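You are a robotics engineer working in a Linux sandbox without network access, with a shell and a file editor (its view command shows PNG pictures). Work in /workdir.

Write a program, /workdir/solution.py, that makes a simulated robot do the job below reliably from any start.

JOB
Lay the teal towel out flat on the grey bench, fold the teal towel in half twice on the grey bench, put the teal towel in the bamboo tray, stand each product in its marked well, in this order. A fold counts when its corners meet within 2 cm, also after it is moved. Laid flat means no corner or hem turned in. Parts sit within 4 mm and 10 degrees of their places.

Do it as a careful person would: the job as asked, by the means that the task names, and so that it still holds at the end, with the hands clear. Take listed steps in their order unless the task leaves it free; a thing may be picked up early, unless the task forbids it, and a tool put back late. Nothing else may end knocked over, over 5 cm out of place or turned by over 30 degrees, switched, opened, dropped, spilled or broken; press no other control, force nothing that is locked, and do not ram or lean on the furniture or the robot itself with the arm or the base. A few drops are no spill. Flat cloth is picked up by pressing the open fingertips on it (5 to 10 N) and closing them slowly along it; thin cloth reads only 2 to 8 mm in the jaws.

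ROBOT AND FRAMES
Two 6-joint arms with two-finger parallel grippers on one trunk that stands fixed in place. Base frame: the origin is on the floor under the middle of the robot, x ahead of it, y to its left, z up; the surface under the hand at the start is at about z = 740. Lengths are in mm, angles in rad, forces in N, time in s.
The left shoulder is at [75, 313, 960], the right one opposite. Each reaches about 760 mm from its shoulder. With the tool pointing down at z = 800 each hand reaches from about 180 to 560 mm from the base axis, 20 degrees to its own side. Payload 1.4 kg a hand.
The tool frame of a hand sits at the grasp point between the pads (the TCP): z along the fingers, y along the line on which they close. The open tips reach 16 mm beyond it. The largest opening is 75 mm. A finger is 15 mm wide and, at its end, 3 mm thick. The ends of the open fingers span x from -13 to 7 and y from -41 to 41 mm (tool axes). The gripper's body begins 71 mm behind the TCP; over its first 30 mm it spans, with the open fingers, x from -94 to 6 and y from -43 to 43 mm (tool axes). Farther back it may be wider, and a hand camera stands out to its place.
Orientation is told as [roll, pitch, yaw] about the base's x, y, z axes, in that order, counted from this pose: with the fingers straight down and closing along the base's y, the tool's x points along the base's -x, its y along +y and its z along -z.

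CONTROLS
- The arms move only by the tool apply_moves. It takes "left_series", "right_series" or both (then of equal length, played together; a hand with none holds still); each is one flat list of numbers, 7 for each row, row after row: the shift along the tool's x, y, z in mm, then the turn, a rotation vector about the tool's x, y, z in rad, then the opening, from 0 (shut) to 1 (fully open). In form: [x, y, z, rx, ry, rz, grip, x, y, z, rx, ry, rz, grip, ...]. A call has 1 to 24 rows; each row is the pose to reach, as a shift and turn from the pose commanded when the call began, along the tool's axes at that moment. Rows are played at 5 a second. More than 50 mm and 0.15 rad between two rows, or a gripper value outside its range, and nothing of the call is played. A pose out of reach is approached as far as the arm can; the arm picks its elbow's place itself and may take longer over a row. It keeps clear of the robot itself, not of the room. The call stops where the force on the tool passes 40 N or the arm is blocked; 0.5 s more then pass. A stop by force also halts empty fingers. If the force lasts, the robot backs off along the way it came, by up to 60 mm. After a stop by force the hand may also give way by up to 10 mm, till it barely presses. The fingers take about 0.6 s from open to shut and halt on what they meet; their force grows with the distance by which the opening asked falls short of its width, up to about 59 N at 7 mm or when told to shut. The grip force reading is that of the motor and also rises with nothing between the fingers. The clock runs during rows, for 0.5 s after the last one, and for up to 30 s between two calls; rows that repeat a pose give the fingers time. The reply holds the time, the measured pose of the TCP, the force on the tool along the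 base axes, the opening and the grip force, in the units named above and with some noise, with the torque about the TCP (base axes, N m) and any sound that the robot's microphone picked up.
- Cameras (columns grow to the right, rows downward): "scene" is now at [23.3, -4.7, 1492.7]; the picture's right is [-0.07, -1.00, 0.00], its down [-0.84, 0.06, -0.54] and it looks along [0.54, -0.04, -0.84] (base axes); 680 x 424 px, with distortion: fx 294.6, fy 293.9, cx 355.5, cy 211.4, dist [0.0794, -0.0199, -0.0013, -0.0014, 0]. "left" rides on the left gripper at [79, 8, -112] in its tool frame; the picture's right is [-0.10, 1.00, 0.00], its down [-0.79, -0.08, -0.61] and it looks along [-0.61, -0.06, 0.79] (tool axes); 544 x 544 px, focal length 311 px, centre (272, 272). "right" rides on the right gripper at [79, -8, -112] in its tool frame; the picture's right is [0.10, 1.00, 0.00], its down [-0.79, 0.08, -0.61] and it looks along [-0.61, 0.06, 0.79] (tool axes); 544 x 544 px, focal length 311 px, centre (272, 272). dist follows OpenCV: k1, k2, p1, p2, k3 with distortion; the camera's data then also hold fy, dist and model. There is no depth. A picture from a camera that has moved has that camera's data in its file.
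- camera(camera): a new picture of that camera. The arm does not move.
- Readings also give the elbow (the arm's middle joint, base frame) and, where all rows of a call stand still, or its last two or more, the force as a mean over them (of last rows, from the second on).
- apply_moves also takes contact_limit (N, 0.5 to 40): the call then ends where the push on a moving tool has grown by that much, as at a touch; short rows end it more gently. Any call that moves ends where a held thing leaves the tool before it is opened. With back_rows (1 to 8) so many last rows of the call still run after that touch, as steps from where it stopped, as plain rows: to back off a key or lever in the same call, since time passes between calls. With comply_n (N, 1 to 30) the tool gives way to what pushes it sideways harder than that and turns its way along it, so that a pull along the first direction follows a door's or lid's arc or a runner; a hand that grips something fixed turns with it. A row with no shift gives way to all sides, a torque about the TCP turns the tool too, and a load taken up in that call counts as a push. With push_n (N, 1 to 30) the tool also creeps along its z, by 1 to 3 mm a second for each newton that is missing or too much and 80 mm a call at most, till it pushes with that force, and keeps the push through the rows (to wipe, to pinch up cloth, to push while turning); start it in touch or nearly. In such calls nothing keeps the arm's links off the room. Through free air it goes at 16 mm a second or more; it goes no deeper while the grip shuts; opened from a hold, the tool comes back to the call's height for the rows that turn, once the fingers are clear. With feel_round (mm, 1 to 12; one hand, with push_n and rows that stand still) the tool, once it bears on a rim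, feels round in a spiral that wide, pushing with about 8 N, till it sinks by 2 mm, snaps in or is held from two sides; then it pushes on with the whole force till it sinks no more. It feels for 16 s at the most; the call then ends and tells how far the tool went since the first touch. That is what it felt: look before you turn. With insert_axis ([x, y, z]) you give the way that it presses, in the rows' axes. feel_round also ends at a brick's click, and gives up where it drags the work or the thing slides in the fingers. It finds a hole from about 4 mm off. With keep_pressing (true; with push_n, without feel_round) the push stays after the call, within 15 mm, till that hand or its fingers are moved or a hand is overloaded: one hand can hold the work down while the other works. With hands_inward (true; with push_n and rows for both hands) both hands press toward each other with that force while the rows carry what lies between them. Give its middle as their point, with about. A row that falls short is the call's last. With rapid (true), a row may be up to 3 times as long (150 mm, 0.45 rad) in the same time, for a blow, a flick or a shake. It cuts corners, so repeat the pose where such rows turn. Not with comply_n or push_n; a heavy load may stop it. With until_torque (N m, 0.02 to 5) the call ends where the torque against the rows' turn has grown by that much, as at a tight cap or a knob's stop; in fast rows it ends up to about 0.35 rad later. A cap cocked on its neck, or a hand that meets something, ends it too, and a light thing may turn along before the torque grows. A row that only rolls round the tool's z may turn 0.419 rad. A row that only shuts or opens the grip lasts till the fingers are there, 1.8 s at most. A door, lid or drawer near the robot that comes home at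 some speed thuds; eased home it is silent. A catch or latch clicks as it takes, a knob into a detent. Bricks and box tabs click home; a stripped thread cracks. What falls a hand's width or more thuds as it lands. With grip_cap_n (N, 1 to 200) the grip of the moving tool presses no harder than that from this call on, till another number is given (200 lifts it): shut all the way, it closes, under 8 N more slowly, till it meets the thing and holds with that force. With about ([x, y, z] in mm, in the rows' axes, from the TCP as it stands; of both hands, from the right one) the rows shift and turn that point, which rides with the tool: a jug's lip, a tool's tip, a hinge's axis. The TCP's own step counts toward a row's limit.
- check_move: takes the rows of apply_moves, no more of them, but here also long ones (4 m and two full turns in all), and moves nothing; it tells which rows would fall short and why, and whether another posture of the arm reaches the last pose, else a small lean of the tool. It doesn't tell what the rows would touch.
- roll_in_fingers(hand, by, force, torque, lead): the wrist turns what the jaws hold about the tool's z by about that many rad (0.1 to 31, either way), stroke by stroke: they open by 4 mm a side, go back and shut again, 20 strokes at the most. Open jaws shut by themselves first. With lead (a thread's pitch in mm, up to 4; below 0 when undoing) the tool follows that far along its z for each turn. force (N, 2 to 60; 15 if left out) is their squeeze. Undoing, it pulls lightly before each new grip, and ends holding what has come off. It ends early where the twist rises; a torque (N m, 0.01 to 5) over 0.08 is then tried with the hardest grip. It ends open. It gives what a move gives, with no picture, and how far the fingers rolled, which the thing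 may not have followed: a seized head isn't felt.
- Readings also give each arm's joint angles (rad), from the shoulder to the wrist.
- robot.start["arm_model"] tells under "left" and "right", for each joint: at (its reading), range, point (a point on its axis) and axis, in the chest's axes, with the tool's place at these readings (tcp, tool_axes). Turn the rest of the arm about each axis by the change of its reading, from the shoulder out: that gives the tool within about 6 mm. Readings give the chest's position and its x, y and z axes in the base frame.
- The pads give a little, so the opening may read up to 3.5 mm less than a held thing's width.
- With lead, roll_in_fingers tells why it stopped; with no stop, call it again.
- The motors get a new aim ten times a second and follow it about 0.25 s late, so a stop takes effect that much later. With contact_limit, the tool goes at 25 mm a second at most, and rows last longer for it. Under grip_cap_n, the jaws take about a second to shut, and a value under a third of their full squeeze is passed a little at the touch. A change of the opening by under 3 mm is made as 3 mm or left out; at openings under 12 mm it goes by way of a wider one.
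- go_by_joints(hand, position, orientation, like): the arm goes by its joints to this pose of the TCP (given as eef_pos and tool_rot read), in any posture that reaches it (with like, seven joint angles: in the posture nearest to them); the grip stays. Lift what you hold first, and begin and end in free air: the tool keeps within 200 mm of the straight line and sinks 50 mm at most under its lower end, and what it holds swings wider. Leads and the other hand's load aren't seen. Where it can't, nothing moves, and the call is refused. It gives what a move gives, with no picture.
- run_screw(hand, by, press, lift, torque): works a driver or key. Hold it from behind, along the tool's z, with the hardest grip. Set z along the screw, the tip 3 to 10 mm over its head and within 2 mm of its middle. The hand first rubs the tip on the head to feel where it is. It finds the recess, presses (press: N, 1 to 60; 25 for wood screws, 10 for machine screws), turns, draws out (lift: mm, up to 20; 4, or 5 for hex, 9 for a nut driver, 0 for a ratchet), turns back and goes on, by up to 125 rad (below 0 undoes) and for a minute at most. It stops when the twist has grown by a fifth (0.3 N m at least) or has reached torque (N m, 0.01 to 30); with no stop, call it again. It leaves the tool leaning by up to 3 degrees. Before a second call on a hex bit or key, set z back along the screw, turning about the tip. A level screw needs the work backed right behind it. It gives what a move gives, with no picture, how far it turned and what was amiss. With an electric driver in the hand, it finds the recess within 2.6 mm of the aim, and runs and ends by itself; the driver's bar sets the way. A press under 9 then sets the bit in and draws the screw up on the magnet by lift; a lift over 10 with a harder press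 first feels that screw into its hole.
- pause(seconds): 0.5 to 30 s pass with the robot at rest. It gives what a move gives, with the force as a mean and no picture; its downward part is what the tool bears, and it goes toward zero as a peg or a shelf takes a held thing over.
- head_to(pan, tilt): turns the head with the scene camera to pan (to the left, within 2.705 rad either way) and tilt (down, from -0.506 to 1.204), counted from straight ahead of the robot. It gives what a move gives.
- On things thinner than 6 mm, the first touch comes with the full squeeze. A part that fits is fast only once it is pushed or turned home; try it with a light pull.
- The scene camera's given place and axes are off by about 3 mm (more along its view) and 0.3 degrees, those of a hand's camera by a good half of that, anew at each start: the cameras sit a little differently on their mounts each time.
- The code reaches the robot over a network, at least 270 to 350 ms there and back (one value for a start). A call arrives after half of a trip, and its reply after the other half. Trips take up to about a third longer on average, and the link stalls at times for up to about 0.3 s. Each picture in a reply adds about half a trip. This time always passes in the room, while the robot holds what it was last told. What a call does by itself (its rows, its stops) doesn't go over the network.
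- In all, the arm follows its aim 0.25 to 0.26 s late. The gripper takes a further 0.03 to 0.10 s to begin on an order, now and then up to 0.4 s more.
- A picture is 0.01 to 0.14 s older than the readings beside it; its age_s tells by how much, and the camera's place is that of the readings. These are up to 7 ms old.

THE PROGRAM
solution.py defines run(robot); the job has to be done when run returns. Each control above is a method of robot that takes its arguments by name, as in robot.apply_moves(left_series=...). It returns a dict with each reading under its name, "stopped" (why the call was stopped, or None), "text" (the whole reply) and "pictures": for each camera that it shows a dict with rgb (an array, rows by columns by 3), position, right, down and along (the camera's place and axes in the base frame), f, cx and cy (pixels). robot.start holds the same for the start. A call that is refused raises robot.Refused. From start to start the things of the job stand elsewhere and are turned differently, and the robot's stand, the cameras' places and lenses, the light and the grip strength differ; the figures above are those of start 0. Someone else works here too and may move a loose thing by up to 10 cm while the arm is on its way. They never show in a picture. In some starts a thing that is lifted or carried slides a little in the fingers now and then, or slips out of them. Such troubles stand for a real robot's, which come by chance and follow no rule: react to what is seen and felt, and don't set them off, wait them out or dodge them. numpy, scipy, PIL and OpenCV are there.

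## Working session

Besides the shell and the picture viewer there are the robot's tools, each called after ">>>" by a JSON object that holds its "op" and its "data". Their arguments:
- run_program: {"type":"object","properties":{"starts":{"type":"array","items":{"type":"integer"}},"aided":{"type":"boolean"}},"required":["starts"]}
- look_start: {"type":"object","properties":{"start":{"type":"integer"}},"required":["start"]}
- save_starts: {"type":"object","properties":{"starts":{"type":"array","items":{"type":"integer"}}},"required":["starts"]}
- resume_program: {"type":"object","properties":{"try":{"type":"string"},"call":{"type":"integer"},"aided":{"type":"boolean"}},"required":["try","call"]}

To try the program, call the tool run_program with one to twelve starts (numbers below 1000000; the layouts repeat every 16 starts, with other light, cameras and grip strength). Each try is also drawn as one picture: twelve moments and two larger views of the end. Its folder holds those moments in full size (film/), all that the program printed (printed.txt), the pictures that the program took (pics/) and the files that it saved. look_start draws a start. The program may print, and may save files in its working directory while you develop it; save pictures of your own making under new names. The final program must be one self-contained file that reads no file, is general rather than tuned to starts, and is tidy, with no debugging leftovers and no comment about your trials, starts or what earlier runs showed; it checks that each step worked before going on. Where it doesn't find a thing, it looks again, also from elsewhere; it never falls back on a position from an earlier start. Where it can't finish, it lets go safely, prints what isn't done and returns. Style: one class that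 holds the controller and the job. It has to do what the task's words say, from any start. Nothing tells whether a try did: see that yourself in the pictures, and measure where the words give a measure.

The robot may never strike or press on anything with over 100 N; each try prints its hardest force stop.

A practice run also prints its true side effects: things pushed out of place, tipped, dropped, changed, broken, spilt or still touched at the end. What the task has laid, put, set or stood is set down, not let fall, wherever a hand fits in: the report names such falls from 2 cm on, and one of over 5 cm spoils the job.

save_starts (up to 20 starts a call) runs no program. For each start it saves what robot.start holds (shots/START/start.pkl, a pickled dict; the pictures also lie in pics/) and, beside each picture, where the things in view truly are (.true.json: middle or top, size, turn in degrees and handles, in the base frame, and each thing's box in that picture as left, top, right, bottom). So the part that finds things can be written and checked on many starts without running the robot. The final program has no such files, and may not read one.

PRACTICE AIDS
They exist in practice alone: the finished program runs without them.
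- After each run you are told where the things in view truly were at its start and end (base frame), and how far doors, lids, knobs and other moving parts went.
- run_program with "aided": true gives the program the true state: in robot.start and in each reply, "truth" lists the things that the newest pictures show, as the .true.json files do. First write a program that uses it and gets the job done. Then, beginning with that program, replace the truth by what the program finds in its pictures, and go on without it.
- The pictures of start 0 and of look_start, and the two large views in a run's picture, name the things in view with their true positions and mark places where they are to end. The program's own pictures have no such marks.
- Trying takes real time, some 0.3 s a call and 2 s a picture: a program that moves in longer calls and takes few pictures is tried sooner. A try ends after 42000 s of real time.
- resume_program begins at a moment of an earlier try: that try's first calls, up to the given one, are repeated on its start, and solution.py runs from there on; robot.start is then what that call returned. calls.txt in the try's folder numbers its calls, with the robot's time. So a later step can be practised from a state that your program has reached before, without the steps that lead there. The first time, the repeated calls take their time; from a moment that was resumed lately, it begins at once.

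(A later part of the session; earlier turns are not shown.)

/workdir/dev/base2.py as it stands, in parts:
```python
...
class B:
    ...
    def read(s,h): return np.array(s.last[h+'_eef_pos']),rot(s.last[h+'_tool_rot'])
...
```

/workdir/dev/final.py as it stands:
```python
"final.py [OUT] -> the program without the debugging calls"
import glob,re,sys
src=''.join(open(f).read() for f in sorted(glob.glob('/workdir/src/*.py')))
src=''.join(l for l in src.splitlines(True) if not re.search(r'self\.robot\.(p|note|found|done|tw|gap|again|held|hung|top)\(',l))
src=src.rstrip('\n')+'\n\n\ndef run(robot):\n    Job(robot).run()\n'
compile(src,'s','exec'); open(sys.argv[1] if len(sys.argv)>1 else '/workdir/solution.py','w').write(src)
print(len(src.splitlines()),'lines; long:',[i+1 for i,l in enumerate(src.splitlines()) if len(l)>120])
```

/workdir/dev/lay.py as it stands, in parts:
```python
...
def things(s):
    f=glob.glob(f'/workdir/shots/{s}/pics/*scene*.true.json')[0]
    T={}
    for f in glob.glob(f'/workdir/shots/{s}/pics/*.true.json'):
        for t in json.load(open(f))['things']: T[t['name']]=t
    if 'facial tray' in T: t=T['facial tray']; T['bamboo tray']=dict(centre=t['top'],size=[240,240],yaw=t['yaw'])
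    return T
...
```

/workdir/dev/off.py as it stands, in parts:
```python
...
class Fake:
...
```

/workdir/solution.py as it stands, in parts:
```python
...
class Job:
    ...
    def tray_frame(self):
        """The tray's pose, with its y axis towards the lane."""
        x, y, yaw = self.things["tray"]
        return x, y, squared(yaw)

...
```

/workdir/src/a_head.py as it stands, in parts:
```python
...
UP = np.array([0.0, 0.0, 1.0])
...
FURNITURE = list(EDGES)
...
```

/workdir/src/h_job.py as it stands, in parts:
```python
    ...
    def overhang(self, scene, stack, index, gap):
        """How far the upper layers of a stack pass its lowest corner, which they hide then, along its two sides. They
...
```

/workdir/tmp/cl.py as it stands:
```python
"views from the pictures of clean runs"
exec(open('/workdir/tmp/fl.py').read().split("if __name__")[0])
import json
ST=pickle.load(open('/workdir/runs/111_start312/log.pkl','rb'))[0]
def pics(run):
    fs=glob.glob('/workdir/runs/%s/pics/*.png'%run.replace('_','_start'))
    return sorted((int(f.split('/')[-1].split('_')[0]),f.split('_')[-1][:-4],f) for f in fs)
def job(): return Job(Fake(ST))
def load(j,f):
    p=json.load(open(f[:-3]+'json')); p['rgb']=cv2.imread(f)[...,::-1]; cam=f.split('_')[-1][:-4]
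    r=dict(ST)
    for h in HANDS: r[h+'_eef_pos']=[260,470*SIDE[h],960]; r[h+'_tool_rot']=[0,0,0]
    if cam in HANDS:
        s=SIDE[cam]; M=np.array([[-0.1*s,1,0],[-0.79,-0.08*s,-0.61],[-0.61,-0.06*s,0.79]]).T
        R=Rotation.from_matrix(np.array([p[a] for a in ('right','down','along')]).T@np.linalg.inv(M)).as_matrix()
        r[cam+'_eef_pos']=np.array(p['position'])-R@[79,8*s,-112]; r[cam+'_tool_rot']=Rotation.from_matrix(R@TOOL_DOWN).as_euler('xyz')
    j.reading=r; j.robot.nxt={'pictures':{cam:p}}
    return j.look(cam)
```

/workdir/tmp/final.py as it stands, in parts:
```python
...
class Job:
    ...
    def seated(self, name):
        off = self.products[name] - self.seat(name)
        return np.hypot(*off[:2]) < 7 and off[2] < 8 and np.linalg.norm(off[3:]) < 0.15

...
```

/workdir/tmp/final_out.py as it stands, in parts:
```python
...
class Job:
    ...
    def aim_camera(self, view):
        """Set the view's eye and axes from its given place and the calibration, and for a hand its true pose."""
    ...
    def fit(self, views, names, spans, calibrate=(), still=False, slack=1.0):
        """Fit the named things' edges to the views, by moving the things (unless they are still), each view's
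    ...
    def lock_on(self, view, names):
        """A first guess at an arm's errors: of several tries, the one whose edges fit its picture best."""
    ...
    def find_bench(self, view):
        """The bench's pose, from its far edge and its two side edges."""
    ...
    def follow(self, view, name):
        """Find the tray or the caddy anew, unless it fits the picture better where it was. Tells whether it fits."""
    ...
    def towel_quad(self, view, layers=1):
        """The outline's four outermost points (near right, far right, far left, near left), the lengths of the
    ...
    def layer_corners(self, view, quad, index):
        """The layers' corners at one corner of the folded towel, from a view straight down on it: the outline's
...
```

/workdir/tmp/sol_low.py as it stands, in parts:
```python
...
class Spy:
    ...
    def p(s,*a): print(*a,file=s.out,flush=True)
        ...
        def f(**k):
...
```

View /workdir/tmp/a.png

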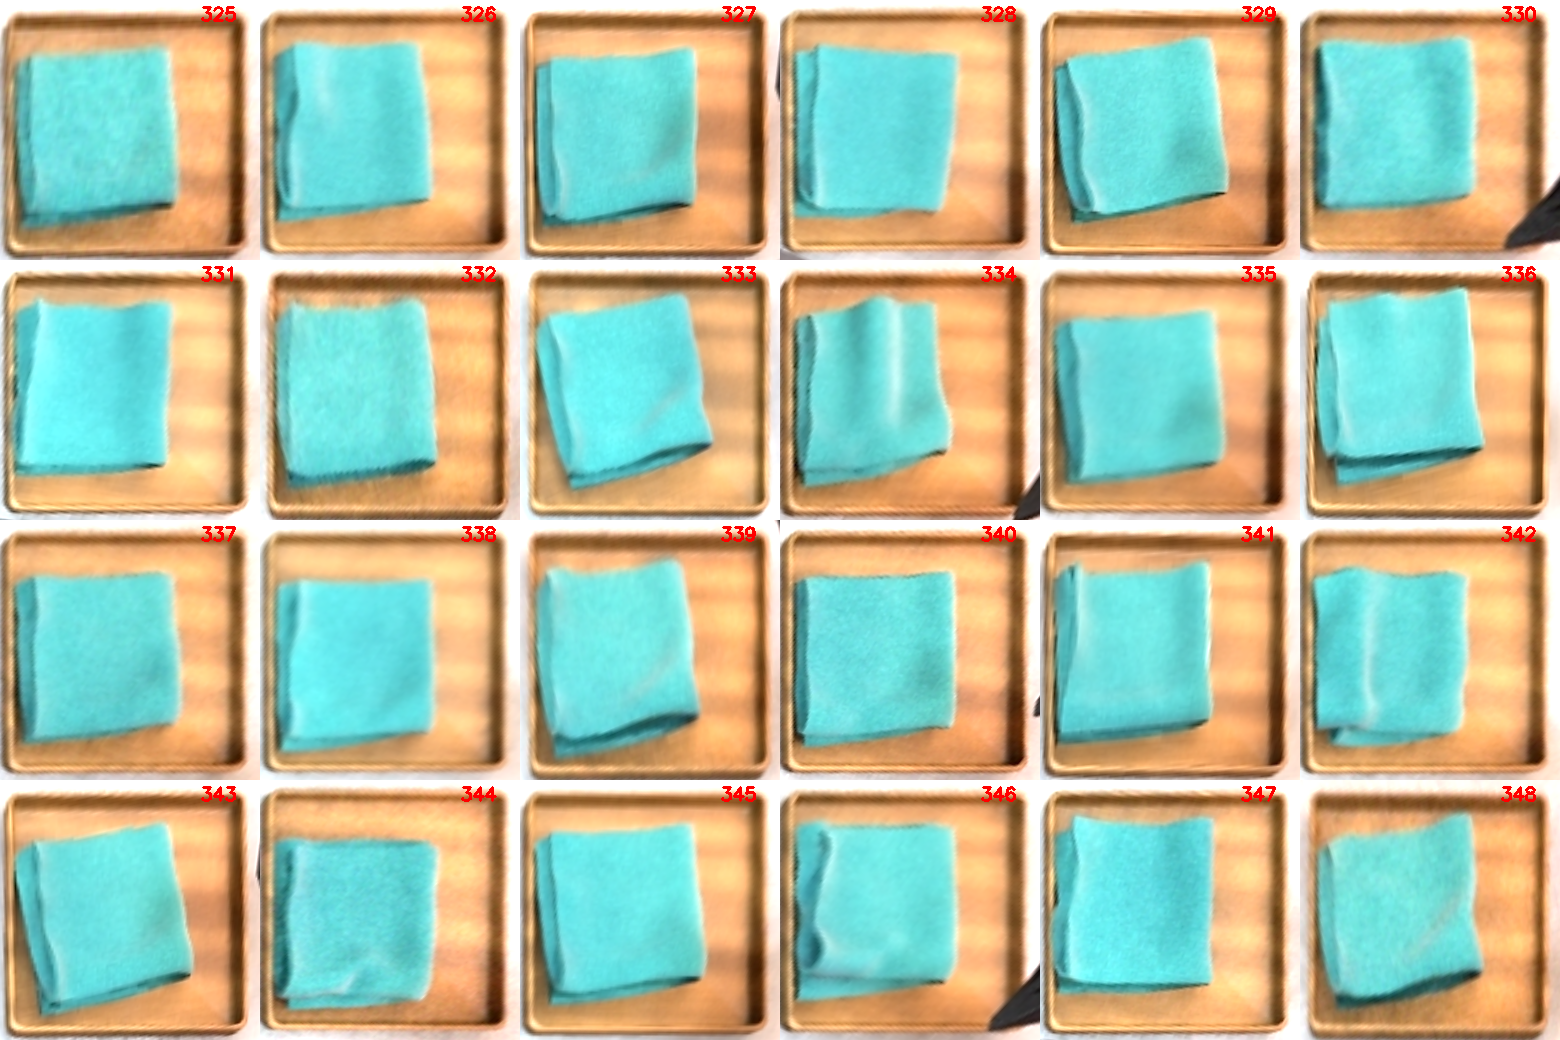

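```bash
cd /workdir && cat > tmp/hist.py <<'E'
exec(open('/workdir/tmp/cl.py').read())
Fake.p=Fake.tw=lambda *a:0
for run in sys.argv[1:]:
    P=pics(run); j=job(); out=[]
    sc=load(j,[p for p in P if p[1]=='scene'][1][2]); j.things={}; j.things['bench']=j.find_bench(sc); j.follow(sc,'tray'); j.follow(sc,'caddy'); j.fit([sc],FURNITURE,(4,4,2))
    V=[load(j,f) for n,c,f in [p for p in P if p[1]=='right'][1:4]]; j.lock_on(V[0],FURNITURE)
    for v in V: j.aim_camera(v)
    j.fit([sc]+V,FURNITURE,(14,8,5,3,2,2),('right','scene')); lastn=-99
    for a,b,c in zip(P,P[1:],P[2:]):
        if a[1]=='scene' and b[1]=='right' and b[0]-a[0]<=4 and a[0]>30:
            sc=load(j,a[2]); v=load(j,b[2])
            try: q,sides,area=j.towel_quad(sc,4)
            except Exception: continue
            d=np.linalg.norm((q-v['eye'])[:,:2],axis=1); i=d.argmin()
            if d[i]>30 or not 905<v['eye'][2]<960: continue
            def gap(v,q,i,layers,floor):
                cs=j.layer_corners(v,q*(1,1,0)+(floor+5+3*layers)*UP,i)
                return 99 if cs is None else np.linalg.norm(cs[:,None]-cs,axis=2).max()*(1-.04*layers)
            if 0.42<area<0.6 and i==3:
                q=j.towel_quad(sc,2)[0]; g=gap(v,q,3,2,740)
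                out.append('\n   %d f1 %.0f'%(a[0],g)+(',%.0f'%gap(load(j,c[2]),q,0,2,740) if g<22 and c[1]=='right' else ''))
            elif area<0.31:
                tray=q[:,1].mean()<j.things['tray'][1]+100; g=gap(v,q,i,4,740+5*tray)
                out.append('%s%.0f(%.0f,%.0f)'%('T' if tray else 'S' if a[0]-lastn<13 else 'F',g,*j.overhang(sc,q,i,g))); lastn=a[0]
    print(run,*out)
E
(python3 tmp/hist.py 112_{325..336} 109_{300..305} > tmp/h1.txt &  python3 tmp/hist.py 113_{337..348} 109_{306..311} > tmp/h2.txt; wait); cat tmp/h1.txt tmp/h2.txt | tr '\n' '|' | sed 's/|\(1[01][0-9]_\)/\n\1/g; s/  */ /g'
```

```text
112_325 | 100 f1 23 | 158 f1 23 | 264 f1 18,6 F16(9,-1) S7(7,1) T13(3,9) T10(-1,9)
112_326 | 114 f1 19,18 | 198 f1 20,12 F33(17,2) S30(10,4) | 347 f1 9,10 F34(10,6) S50(17,10) | 529 f1 17,2 F12(9,2) T15(2,13) T7(-7,15)
112_327 | 83 f1 19,7 F12(9,3) F3(10,4) T12(8,7) T12(5,8)
112_328 | 114 f1 14,3 F13(10,1) S7(8,3) T22(7,5) T16(2,7) T18(-1,7) | 405 f1 9,7 F12(11,2) S5(7,3) T19(7,6) T20(5,7) T21(5,5) T22(6,5) | 729 f1 17,5 F39(18,14) S21(19,12) | 860 f1 14,6 F22(9,2) S16(7,1) S5(5,-0) T19(10,10) T17(3,10) T18(3,11) T19(2,10) | 1183 f1 16,4 F17(11,1) S18(9,1) S6(11,3) T24(16,4) T21(10,3) T19(7,5) T19(5,5) | 1503 f1 45 | 1582 f1 12,5 F29(4,3) S18(6,2) S7(6,-1) T24(8,11) T17(4,12) T18(3,13)
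112_329 | 90 f1 23 | 149 f1 18,9 | 422 f1 19,9 | 515 f1 18,5 F29(6,3) S11(12,5) | 802 f1 15,6 F18(13,5) S17(12,7) | 949 f1 18,4 F13(11,1) S3(9,4) T9(6,5)
112_330 | 182 f1 18,7 F26(10,7) S21(6,6) | 289 f1 14,7 F21(14,2) S6(13,-1) S6(12,4) T5(1,7)
112_331 | 80 f1 17,4 F18(16,6) S10(13,6) | 211 f1 13,8 F13(11,3) S4(8,3) T18(9,9) T13(-1,10)
112_332 | 113 f1 18,5 F44(22,2) S43(18,3) | 237 f1 18,6 F13(10,2) S2(12,6) T12(-6,13)
112_333 | 85 f1 22 | 199 f1 12,7 F40(13,6) S26(11,5) F17(16,12) | 737 f1 25 | 838 f1 9,9 F27(15,5) S23(11,6) | 1081 f1 16,15 F13(8,3) S5(6,5) T11(2,14)
112_334 | 99 f1 11,6 F16(9,6) S5(7,2) T18(5,11) T10(-17,12)
112_335 | 106 f1 21,3 F19(8,2) S11(10,-0) S6(5,1) T9(4,6)
112_336 | 83 f1 17,4 F20(16,5) S12(13,5) | 236 f1 16,7 F33(11,9) S31(6,10) | 639 f1 19,3 F18(5,2) S14(6,3) S5(11,1) T23(8,19) T14(-4,18)
109_300 | 105 f1 16,12 F19(8,1) S12(9,1) S7(5,2) T10(3,9)
109_301 | 91 f1 9,5 F26(16,4) S19(17,1) | 241 f1 3,29 | 376 f1 16,15 F8(9,13) S5(8,2) T9(0,17)
109_302 | 82 f1 22,1 F23(12,9) S15(8,7) T15(8,13) T15(-3,20)
109_303 | 99 f1 11,2 F18(18,8) S10(15,6) | 256 f1 14,6 F11(11,3) T14(10,6) T9(6,7)
109_304 | 85 f1 12,8 F14(11,4) S4(10,5) T19(11,9) T14(-8,6)
109_305 | 122 f1 27 | 302 f1 16,17 F34(9,-0) S25(8,4) | 481 f1 15,23 | 601 f1 17,10 F20(8,1) S17(6,3) S5(4,-1) T22(-6,13) T22(1,16) T23(1,15) T21(-10,11) | 803 f1 13,4 F15(7,-0) S7(3,3) T8(4,6)
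113_337 | 107 f1 17,4 F18(9,2) S12(10,0) T10(-0,7)
113_338 | 86 f1 16,13 F15(10,5) S5(7,-2) T14(4,11) T11(-1,12)
113_339 | 105 f1 16,12 F15(8,1) S5(7,3) T13(6,12) T8(-5,18)
113_340 | 107 f1 19,4 F19(12,8) S12(9,5) S5(12,-3) T8(11,9) T5(4,10)
113_341 | 156 f1 16,4 F20(9,0) S17(11,-0) S6(5,3) T16(10,8) T9(-4,11)
113_342 | 106 f1 20,5 F33(16,6) S18(11,5) T13(-6,17)
113_343 | 89 f1 18,2 F14(9,1) S5(6,3) T12(3,11)
113_344 | 81 f1 13,3 F16(17,2) S7(4,8) T12(4,10)
113_345 | 81 f1 25 | 187 f1 21,14 F18(17,2) S18(11,4) T23(5,22) T22(0,19) T22(-5,22) | 474 f1 11,3 F36(3,22) S30(4,27) | 584 f1 16,5 F33(21,2) S11(21,-0) | 872 f1 16,17 | 935 f1 39 | 1033 f1 20,40 | 1092 f1 12,9 F23(24,0) S20(19,4) | 1232 f1 18,16 F20(5,2) S10(7,2) T11(4,12)
113_346 | 82 f1 16,5 F13(12,4) S6(2,4) T17(7,14) T14(2,14) T16(1,18)
113_347 | 84 f1 20,7 F23(10,5) S24(6,6) | 296 f1 17,7 F20(9,0) S14(7,2) T21(15,11) T19(9,11) T13(0,11)
113_348 | 83 f1 13,9 F17(9,0) S3(11,5) T9(7,6)
109_306 | 83 f1 13,11 F13(9,4) T17(2,8)
109_307 | 107 f1 14,12 F15(11,5) S5(6,4) T12(3,13)
109_308 | 83 f1 13,4 F13(9,3) S5(9,2) T9(4,9)
109_309 | 91 f1 14,5 F18(11,1) S11(11,-0) S7(9,3) T9(8,4)
109_310 | 82 f1 19,29 | 196 f1 23 | 281 f1 7,2 F11(10,-1) S6(6,3) T11(5,11)
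109_311 | 107 f1 20,12 F18(9,7) S19(10,5) T9(7,6)|
```

```bash
cd /workdir; ls src; grep -n "3 - short\|-29\|worst > 45" src/h_job.py; grep -n "0.12" src/g_place.py; cat tmp/j112.py
```

```text
a_head.py
b_arm.py
c_see.py
d_towel.py
d_wares.py
e_cloth.py
f_wares.py
g_place.py
h_job.py
71:            if gap < enough or worst > 45:
97:        home, to, needed = self.tray_frame(), -29, np.inf
108:            gap = max(gap, np.hypot(max(lag + 5, 3 - short, 0), max(aside + min(lag, 0) - 3, 0)))
34:            agreeing = (scores[1:] > 0.12).sum()
58:            if self.seated(name) and scores[1:].max() > 0.12:
137:        for angle in (0, 0.12, -0.12, 0.25, -0.25):
import numpy as np
from itertools import combinations
C={325:[[485,-345,748],[485,-339,755],[487,-339,761],[483,-347,773]],
326:[[448,-255,783],[443,-260,748],[440,-256,751],[445,-251,758]],
327:[[434,-353,748],[440,-352,754],[433,-348,760],[434,-359,770]],
328:[[383,-265,768],[368,-258,748],[369,-253,753],[373,-251,759]],
329:[[436,-304,758],[442,-304,752],[446,-309,748],[442,-310,768]],
330:[[460,-330,758],[458,-321,748],[458,-317,770],[463,-334,749]],
331:[[390,-232,753],[393,-231,759],[399,-242,780],[390,-235,748]],
332:[[563,-358,753],[563,-358,761],[557,-367,784],[564,-359,748]],
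333:[[458,-174,748],[451,-169,751],[458,-172,758],[456,-181,776]],
334:[[487,-330,748],[492,-326,754],[498,-325,761],[500,-334,765]],
335:[[400,-321,750],[397,-313,753],[399,-313,759],[399,-319,772]],
336:[[514,-341,767],[506,-329,761],[503,-328,755],[504,-328,748]]}
W={"cleanser":(-64,38.3),"toner":(0,38.3),"serum":(64,38.3),"mask":(-64,-23.9),"cream":(0,-23.9),"eye gel":(64,-23.9)}
P={325:((679,196,147),[(713,128),(660,164),(606,199),(747,181),(693,215),(641,251)]),
326:((656,152,155),[(698,89),(641,118),(583,143),(726,147),(667,173),(609,199)]),
327:((677,229,-130),[(748,254),(706,203),(666,155),(702,293),(660,243),(619,196)]),
328:((671,268,-168),[(743,245),(681,231),(618,217),(729,305),(667,290),(604,278)]),
329:((637,104,-6),[(579,148),(642,141),(705,134),(572,88),(636,80),(698,75)]),
330:((668,117,-75),[(690,189),(706,126),(723,63),(630,173),(646,110),(663,48)]),
331:((637,150,8),[(568,177),(632,187),(695,195),(577,117),(641,126),(704,134)]),
332:((646,179,140),[(673,110),(624,150),(574,189),(711,158),(663,198),(614,239)]),
333:((671,263,70),[(615,215),(636,275),(659,337),(672,194),(695,255),(714,314)]),
334:((661,205,88),[(621,142),(624,206),(626,272),(683,141),(685,203),(686,270)]),
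335:((666,119,67),[(607,72),(633,134),(656,192),(664,49),(689,109),(713,167)]),
336:((657,210,38),[(584,199),(635,240),(685,279),(623,152),(673,190),(724,231)])}
for s,c in C.items():
    c=np.array(c,float); c=c[np.argsort(c[:,2])]
    xy=max(np.linalg.norm((a-b)[:2]) for a,b in combinations(c,2))
    d3=max(np.linalg.norm((a-b)) for a,b in combinations(c,2))
    (x,y,t),ps=P[s]; t=np.radians(t); R=np.array([[np.cos(t),-np.sin(t)],[np.sin(t),np.cos(t)]])
    e=[np.linalg.norm(np.array(p)-(R@w+(x,y))) for p,w in zip(ps,W.values())]
    print(s,'xy gap %.1f  3d %.1f'%(xy,d3),'top z',c[-1,2],'product err max %.1f'%max(e))
```

```bash
cd /workdir; cat src/h_job.py
```

```text
    # -------------------------------------------------------------- the job

    def folded(self, view, layers):
        """The towel's corners, if its outline is that of a towel that lies in so many layers; else None."""
        quad, sides, area = self.towel_quad(view, layers)
        self.robot.tw(layers, quad, sides, area)
        wanted, slack = ((152, 152, 305, 305), 50) if layers == 2 else ((153,) * 4, 42)
        return quad if 0.88 < area * layers < 1.16 and abs(np.sort(sides) - wanted).max() < slack else None

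    def peek(self, quad, index, layers, floor=BENCH):
        """Look straight down on a corner of the folded towel. Gives how far apart its layers' corners lie, the top
        layer's corner and the view."""
        quad = quad * (1, 1, 0) + (floor + 5 + 3 * layers) * UP
        out = bearing(quad[index] - arm_base("right"))
        poses = [self.viewpoint("right", quad[index], 180, yaw - out, -10) for yaw in (0, -45, 90, 45, -90)]
        self.travel({"right": max(poses, key=lambda pose: min(self.room("right", *pose), 6))}, opening=OPEN)
        view = self.look("right")
        corners = self.layer_corners(view, quad, index)
        if corners is None:
            self.robot.gap(index, quad[0, 2], 999)
            return np.inf, quad[index], view
        spread = np.linalg.norm(corners[:, None] - corners, axis=2).max()
        self.robot.gap(index, quad[0, 2], spread * (1 - 0.04 * layers))
        return spread * (1 - 0.04 * layers), corners[-1], view  # the layers' thickness makes them look farther apart

    def overhang(self, scene, stack, index, gap):
        """How far the upper layers of a stack pass its lowest corner, which they hide then, along its two sides. They
        make the stack longer by that much, and wider at its loose end."""
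        out, aside, _ = corner_axes(stack, index) @ self.towel_outline(scene, BENCH + 12)[0].T
        length = np.ptp(out[aside > aside.max() - 55])
        loose_end, creased_end = np.ptp(aside[out > out.max() - 55]), np.ptp(aside[out < out.min() + 45])
        self.robot.p('HID', length - 0.3 * gap - 152, loose_end - creased_end / 2 - 79)
        return np.array([length - 0.3 * gap - 152, loose_end - creased_end / 2 - 79])

    def fold_twice(self, quad, limit):
        """Fold the flat towel, turn the strip so that it points ahead, and fold it again, while all goes well."""
        self.fold(quad, 1)
        view = self.overlook()
        strip, wooden = self.folded(view, 2), self.wooden(view)
        if strip is None:
            return
        if any(self.peek(strip, index, 2)[0] > limit + askew for index, askew in ((3, 5), (0, -1))):
            return self.unfold(strip, 2)
        goal = np.array([354, self.lane - 55, strip[0, 2]])
        pivot = max((goal + (5, y, 0) for y in range(68, 35, -4)),  # where the strip has room to turn
                    key=lambda point: np.linalg.norm(wooden - point, axis=1).min(initial=188))
        for tries in range(5):
            ahead = strip[1] + strip[2] - strip[0] - strip[3]
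            crosswise = np.linalg.norm(ahead) < 1.5 * TOWEL
            angle = -bearing(ahead) - 90 * crosswise
            if abs(angle) > 8 + 3 * tries or np.linalg.norm(strip.mean(0) - goal) > 20 + 3 * tries:
                self.slide(strip.mean(0) + UP, goal, angle, pivot if crosswise else None)
            else:
                self.fold(strip, 2)
            strip = self.folded(self.overlook(), 2)
            if strip is None:
                return

    def tidy(self, limit):
        """Stroke the twice folded towel if its loose corners need it, and open it again if they don't meet then.
        Tells whether they do."""
        for enough, flattened in ((17, 0), (np.inf, 4)):  # a stroked stack is lower, so it looks smaller
            scene = self.overlook()
            stack = self.folded(scene, 4)
            if stack is None:
                return False
            gap, _, view = self.peek(stack, 3, 4)
            hidden = np.linalg.norm((self.overhang(scene, stack, 3, gap) + flattened).clip(0))
            worst = np.inf if self.flap_on_top(view, stack, 3) else max(gap, hidden)
            if gap < enough or worst > 45:
                break
            self.stroke_stack(stack)
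        if worst > limit:
            self.unfold(stack, 4)
        return worst <= limit

    def find_stack(self, loose):
        """The corners of the twice folded towel, the one that lies towards a bearing third; None if it isn't one."""
        stack = self.folded(self.survey(["tray"]), 4)
        return None if stack is None else np.roll(stack, 2 - (stack @ heading(loose)).argmax(), 0)

    def push_stack(self, stack, to, home):
        """Push the stack along the tray. If the tray goes along, draw it back home by its rim. Gives the stack."""
        self.sweep_tray(stack, to)
        stack = self.find_stack(45 + home[2])
        aside, dragged, _ = relative(home, at_height(self.tray_frame(), 0))
        if stack is None or not (abs(aside) < 15 < dragged < 90):
            return stack
        self.robot.p('BACK', dragged)
        self.sweep_tray(stack, -98 - dragged)
        return self.find_stack(45 + home[2])

    def even_out(self, stack, limit):
        """Push the stack in the tray till all its layers have come to the wall. Gives how far apart its corners lie
        then. If that is over the limit, the towel is spread out again."""
        home, to, needed = self.tray_frame(), -29, np.inf
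        for _ in range(4):
            stack = self.push_stack(stack, to, home)
            if stack is None:
                return np.inf
            scene = self.overlook()
            gap, top, view = self.peek(stack, 2, 4, TRAY_FLOOR)
            self.fit([view], ["tray"], (14, 8, 5, 3))
            short = 105 - relative(self.tray_frame(), top)[1]
            lag, aside = self.overhang(scene, stack, 2, gap)
            self.robot.p('WALL', 105 - short, lag)
            gap = max(gap, np.hypot(max(lag + 5, 3 - short, 0), max(aside + min(lag, 0) - 3, 0)))
            before, needed = needed, max(short, lag - 1)
            if gap < limit - 4 or needed < 5.5 or short < -6 or needed > before - 1 and gap <= limit:
                break
            if short < 30:  # a stack that hardly moved gets the same push again
                to = min(to + 0.7 * needed, -10)
        if gap > limit:
            self.spread((at_height(stack[2], TRAY_FLOOR + 20), bearing(stack[0] - stack[2]), 10), stacked=True)
        return gap

    def stow(self, limit):
        """Turn the stack's second crease to the tray, and put the stack in. Gives how far apart its corners lie
        there, infinitely far if it didn't get there."""
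        loose = 135  # the bearing of the loose corners from the stack's middle
        slides = 0
        for _ in range(7):
            stack = self.find_stack(loose)
            if stack is None:
                break
            middle, (x, y, yaw) = at_height(stack.mean(0), BENCH + 17), self.tray_frame()
            if abs(relative((x, y, yaw), stack)[:, :2]).max() < 124:
                return self.even_out(stack, limit)
            if abs(middle[1] - self.lane) > 130:
                break
            beside = x - (self.lane - y) * np.tan(np.radians(yaw))
            goal = np.array([np.clip(beside, 330, 430), self.lane, middle[2]])
            loose = 45 + 0.7 * yaw
            angle = wrapped(loose - 45 - bearing(stack[1] + stack[2] - stack[0] - stack[3]))
            if abs(angle) > 10 + 3 * slides or np.linalg.norm(middle - goal) > 25 + 6 * slides:
                slides += 1
                self.slide(middle, goal, angle)
            else:
                self.put_in_tray(stack)
        return np.inf

    def do_towel(self):
        """Lay the towel flat, fold it twice and put it in the tray; where that goes wrong, open it and begin anew.
        Tells whether its corners meet."""
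        while self.reading["clock"] < PATIENCE:
            limit = np.interp(self.reading["clock"], *LIMITS)
            self.lane = self.find_lane(self.survey(["tray"]))
            self.fold_twice(self.lay_flat(), limit)
            gap = self.stow(limit) if self.tidy(limit + 2) else np.inf
            if gap <= limit:
                return gap <= NEAT
            self.robot.again()
        raise Unfinished("the towel isn't folded and in the tray")

    def stop_safely(self):
        """Set down what the hands hold, and take them away."""
        if self.taken_at is not None:
            self.set_down(self.taken_at)
        self.lay_down([{hand: (at_height(self.tips(hand), CLOTH + 10), self.aim(hand)[1])
                        for hand in HANDS if self.holds(hand)}])

    def run(self):
        left_to_do = ["fold the towel and put it in the tray", "stand the products in their wells"]
        try:
            self.calibrate()
            neat = self.do_towel()
            left_to_do[:1] = [] if neat else ["make the towel's corners meet within 2 cm"]
            self.stand_products()
            left_to_do.pop()
            self.park()
        except (Unfinished, self.robot.Refused) as trouble:
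            print("Stopped:", trouble)
            with suppress(self.robot.Refused):
                self.stop_safely()
        print("Not done: " + "; ".join(left_to_do) if left_to_do else "Done.")
```

```bash
cd /workdir; sed -n 1,110p src/g_place.py; grep -n "LIMITS\|PATIENCE\|NEAT" src/*.py
```

```text
    def destination(self, name, tilt, direct):
        """The pose in which a product held at this tilt is put down, the hand's orientation there, and whether that
        is directly in its well. If not, it is a free spot from which the product can be taken anew."""
        def clear(pose, tilts):
            return overall(self.clearances(name, pose, tilts, list(self.products.items())))

        radius, height = SHAPES[name][:2]
        pose = self.seat(name)
        direct = direct and clear(pose, [tilt]).max() > TIGHT - 3
        if not direct:
            spot = max(((x, self.lane + y) for x in (380, 450) for y in (70, 10)), key=lambda spot: min(
                120, *(np.linalg.norm(other[:2] - spot) for other in self.products.values())))
            onward = clear(pose, TILTS).max(1)
            poses = [np.r_[spot, BENCH + radius, heading(angle)] for angle in range(0, 360, 30)]
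            pose = max([np.r_[spot, BENCH + height / 2, UP]] + poses, key=lambda pose: min(
                clear(pose, [tilt]).max(), np.minimum(clear(pose, TILTS).max(1), onward).max()))
        return pose, self.grasp(name, pose, SPINS[clear(pose, [tilt]).argmax()], tilt)[1], direct

    # -------------------------------------------------------------- handling the products

    def view_from(self, target, index):
        """The left hand camera's picture of a target from one of three sides."""
        far = np.linalg.norm((target - arm_base("left"))[:2]) > 480
        self.travel({"left": self.viewpoint("left", target, *(FAR_VIEWS if far else NEAR_VIEWS)[index])}, opening=OPEN)
        return self.look("left")

    def search(self, views, name):
        """Find a product, adding views of it till enough of them agree, or of other parts of the bench."""
        places = [(420, 420), (420, 130), (620, 420), (400, -80), (620, 0), (300, 300)]
        aimed = 0
        while True:
            pose, scores = self.find_product(views, name)
            agreeing = (scores[1:] > 0.12).sum()
            if agreeing >= 2 - (name in self.stood) + (pose[5] < 0.99) or aimed == 5 or not places:
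                return pose, scores
            likely = agreeing or aimed < 1 + 2 * (name in self.stood)
            views.append(self.view_from(pose[:3] if likely else at_height(places.pop(0), CADDY_TOP), aimed % 3))
            aimed += bool(likely)

    def survey_products(self):
        """Find the caddy and the products, each product in two pictures of the left hand's camera if possible."""
        views = [self.survey(["caddy"])]
        loose = [self.products[name] if self.products else self.find_product(views, name)[0]
                 for name in SHAPES if name not in self.stood]
        if loose:
            views += [self.view_from(np.median(loose, 0)[:3], i) for i in range(3)]
        for i in range(3):
            views.append(self.view_from(at_height(self.things["caddy"], CADDY_TOP), i))
            if self.products:
                self.see_caddy(views[-1])
        if not self.products:
            self.fit(views, FURNITURE, (14, 8, 5, 3, 2, 2), ["left"])
        for name in SHAPES:
            pose, scores = self.search(views, name)
            self.products[name] = righted(pose)
            self.stood.discard(name)
            if self.seated(name) and scores[1:].max() > 0.12:
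                self.stood.add(name)
            self.robot.found(name, pose, scores)

    def lower(self, point, goal, tolerance):
        """Bring a point that rides with the left hand down to a goal. Friction holds the joints back alike whenever
        they arrive from above, so each correction is a new descent. Tells whether nothing was in the way."""
        for _ in range(5):
            p, R = self.pose("left")
            error = goal - p - R @ point
            if np.linalg.norm(error * [1, 1, 0.25]) < tolerance:
                break
            if np.linalg.norm(self.aim("left")[0] - p) > 18 or not self.move(
                    {"left": [self.aim("left", error + 18 * UP), self.aim("left", error)]}, step=10):
                return False
        return True

    def sight(self, name, reach):
        """Correct the pose of the product that is about to be taken. Tells whether it is there and leans as thought."""
        view, guess = self.look("left"), self.products[name]
        self.hide_products(view, name)
        freedom = np.diag([5, 5, 1.5 + 3.5 * guess[5], 0.1, 0.1, 0.02])
        pose, score = self.see_product(view, name, guess, freedom[:3 if guess[5] == 1 else 6], (reach, reach, 4), 0.011)
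        if score < 0.45 and reach > 4:  # it may lean more than it seemed to
            near = guess + np.random.default_rng(0).normal(size=(3000, 6)) @ freedom * 1.2
            other = self.refine_product(view, name, self.fit_product([view], name, near, (2.5, 1.2))[0], freedom)
            if other[1] > max(0.5, score + 0.15):
                pose, score = other
        self.robot.p('SIGHT', name, pose - guess, round(score, 2))
        if score > 0.27:
            self.products[name] = righted(pose)
        return score > 0.27 and np.linalg.norm(pose[3:] - guess[3:]) < 0.15

    def grips(self, name):
        """Whether the fingers are shut on the product's body."""
        return self.holds("left") and abs(self.gap("left") + 1.2 - 2 * SHAPES[name][0]) < 3

    def pick(self, name, spin, tilt):
        """Take a product and lift it. Gives its pose in the tool's frame, or None if the hand stays empty."""
        radius, height = SHAPES[name][:2]
        p, R = self.grasp(name, self.products[name], spin, tilt)
        above = self.products[name][2] + max(radius, height / 2 * self.products[name][5]) - p[2] + 25
        if not self.travel({"left": (p + above * UP, R)}, opening=2 * radius + 18):
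            return None
        if not self.sight(name, 12) or self.seated(name):
            return None
        p, R = self.grasp(name, self.products[name], spin, tilt)
        self.move({"left": [(p + (above - 4) * UP, R)]}, rest=0)
        for check in (True, False):
            if not self.lower(np.zeros(3), p, 1.8) or check and not self.sight(name, 4):
                return None
            p = self.grasp(name, self.products[name], spin, tilt)[0]
        self.play({"left": [(*self.aim("left"), 0)] * 4}, grip_cap_n=GRIP)
src/a_head.py:44:NEAT = 19           # corners that look no farther apart than this meet within 2 cm
src/a_head.py:45:LIMITS = (2000, 4500, 6500), (16.5, NEAT, 36)  # as the seconds pass, a fold that looks less neat will do
src/a_head.py:46:PATIENCE = 8000     # s
src/h_job.py:146:        while self.reading["clock"] < PATIENCE:
src/h_job.py:147:            limit = np.interp(self.reading["clock"], *LIMITS)
src/h_job.py:152:                return gap <= NEAT
```

```bash
cd /workdir; cat tmp/ed.py; python3 - <<'E'
import re
def sub(f,a,b):
    s=open(f).read(); assert s.count(a)==1,(f,a,s.count(a)); open(f,'w').write(s.replace(a,b))
sub('src/h_job.py','max(lag + 5, 3 - short, 0)','max(lag + 5, 5 - 2 * short, 0)')
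sub('src/h_job.py','self.tray_frame(), -29, np.inf','self.tray_frame(), -27, np.inf')
sub('src/h_job.py','if gap < enough or worst > 45:','if gap < enough or worst > limit + 10:')
sub('src/g_place.py','''            self.stood.discard(name)
            if self.seated(name) and scores[1:].max() > 0.12:
''','''            seen = scores[1:].max() > (0.07 if name in self.stood else 0.12)  # its neighbours may hide part of it
            self.stood.discard(name)
            if self.seated(name) and seen:
''')
E
python3 dev/final.py; diff sol_112.py solution.py; python3 -c "import ast;ast.parse(open('solution.py').read())"; wc solution.py
```

```text
import re
def sub(f,a,b,n=1):
    f='/workdir/src/'+f; s=open(f).read(); assert s.count(a)>=1,(f,a[:60]); assert n==0 or s.count(a)==n,(f,a[:60],s.count(a)); open(f,'w').write(s.replace(a,b))
def between(f,a,b,new):
    f='/workdir/src/'+f; s=open(f).read(); i=s.index(a); k=s.index(b,i) if b else len(s); open(f,'w').write(s[:i]+new+s[k:])
2000 lines; long: []
1665a1666
>             seen = scores[1:].max() > (0.07 if name in self.stood else 0.12)  # its neighbours may hide part of it
1667c1668
<             if self.seated(name) and scores[1:].max() > 0.12:
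---
>             if self.seated(name) and seen:
1893c1894
<             if gap < enough or worst > 45:
---
>             if gap < enough or worst > limit + 10:
1918c1919
<         home, to, needed = self.tray_frame(), -29, np.inf
---
>         home, to, needed = self.tray_frame(), -27, np.inf
1928c1929
<             gap = max(gap, np.hypot(max(lag + 5, 3 - short, 0), max(aside + min(lag, 0) - 3, 0)))
---
>             gap = max(gap, np.hypot(max(lag + 5, 5 - 2 * short, 0), max(aside + min(lag, 0) - 3, 0)))
  2000  14778 113863 solution.py
```

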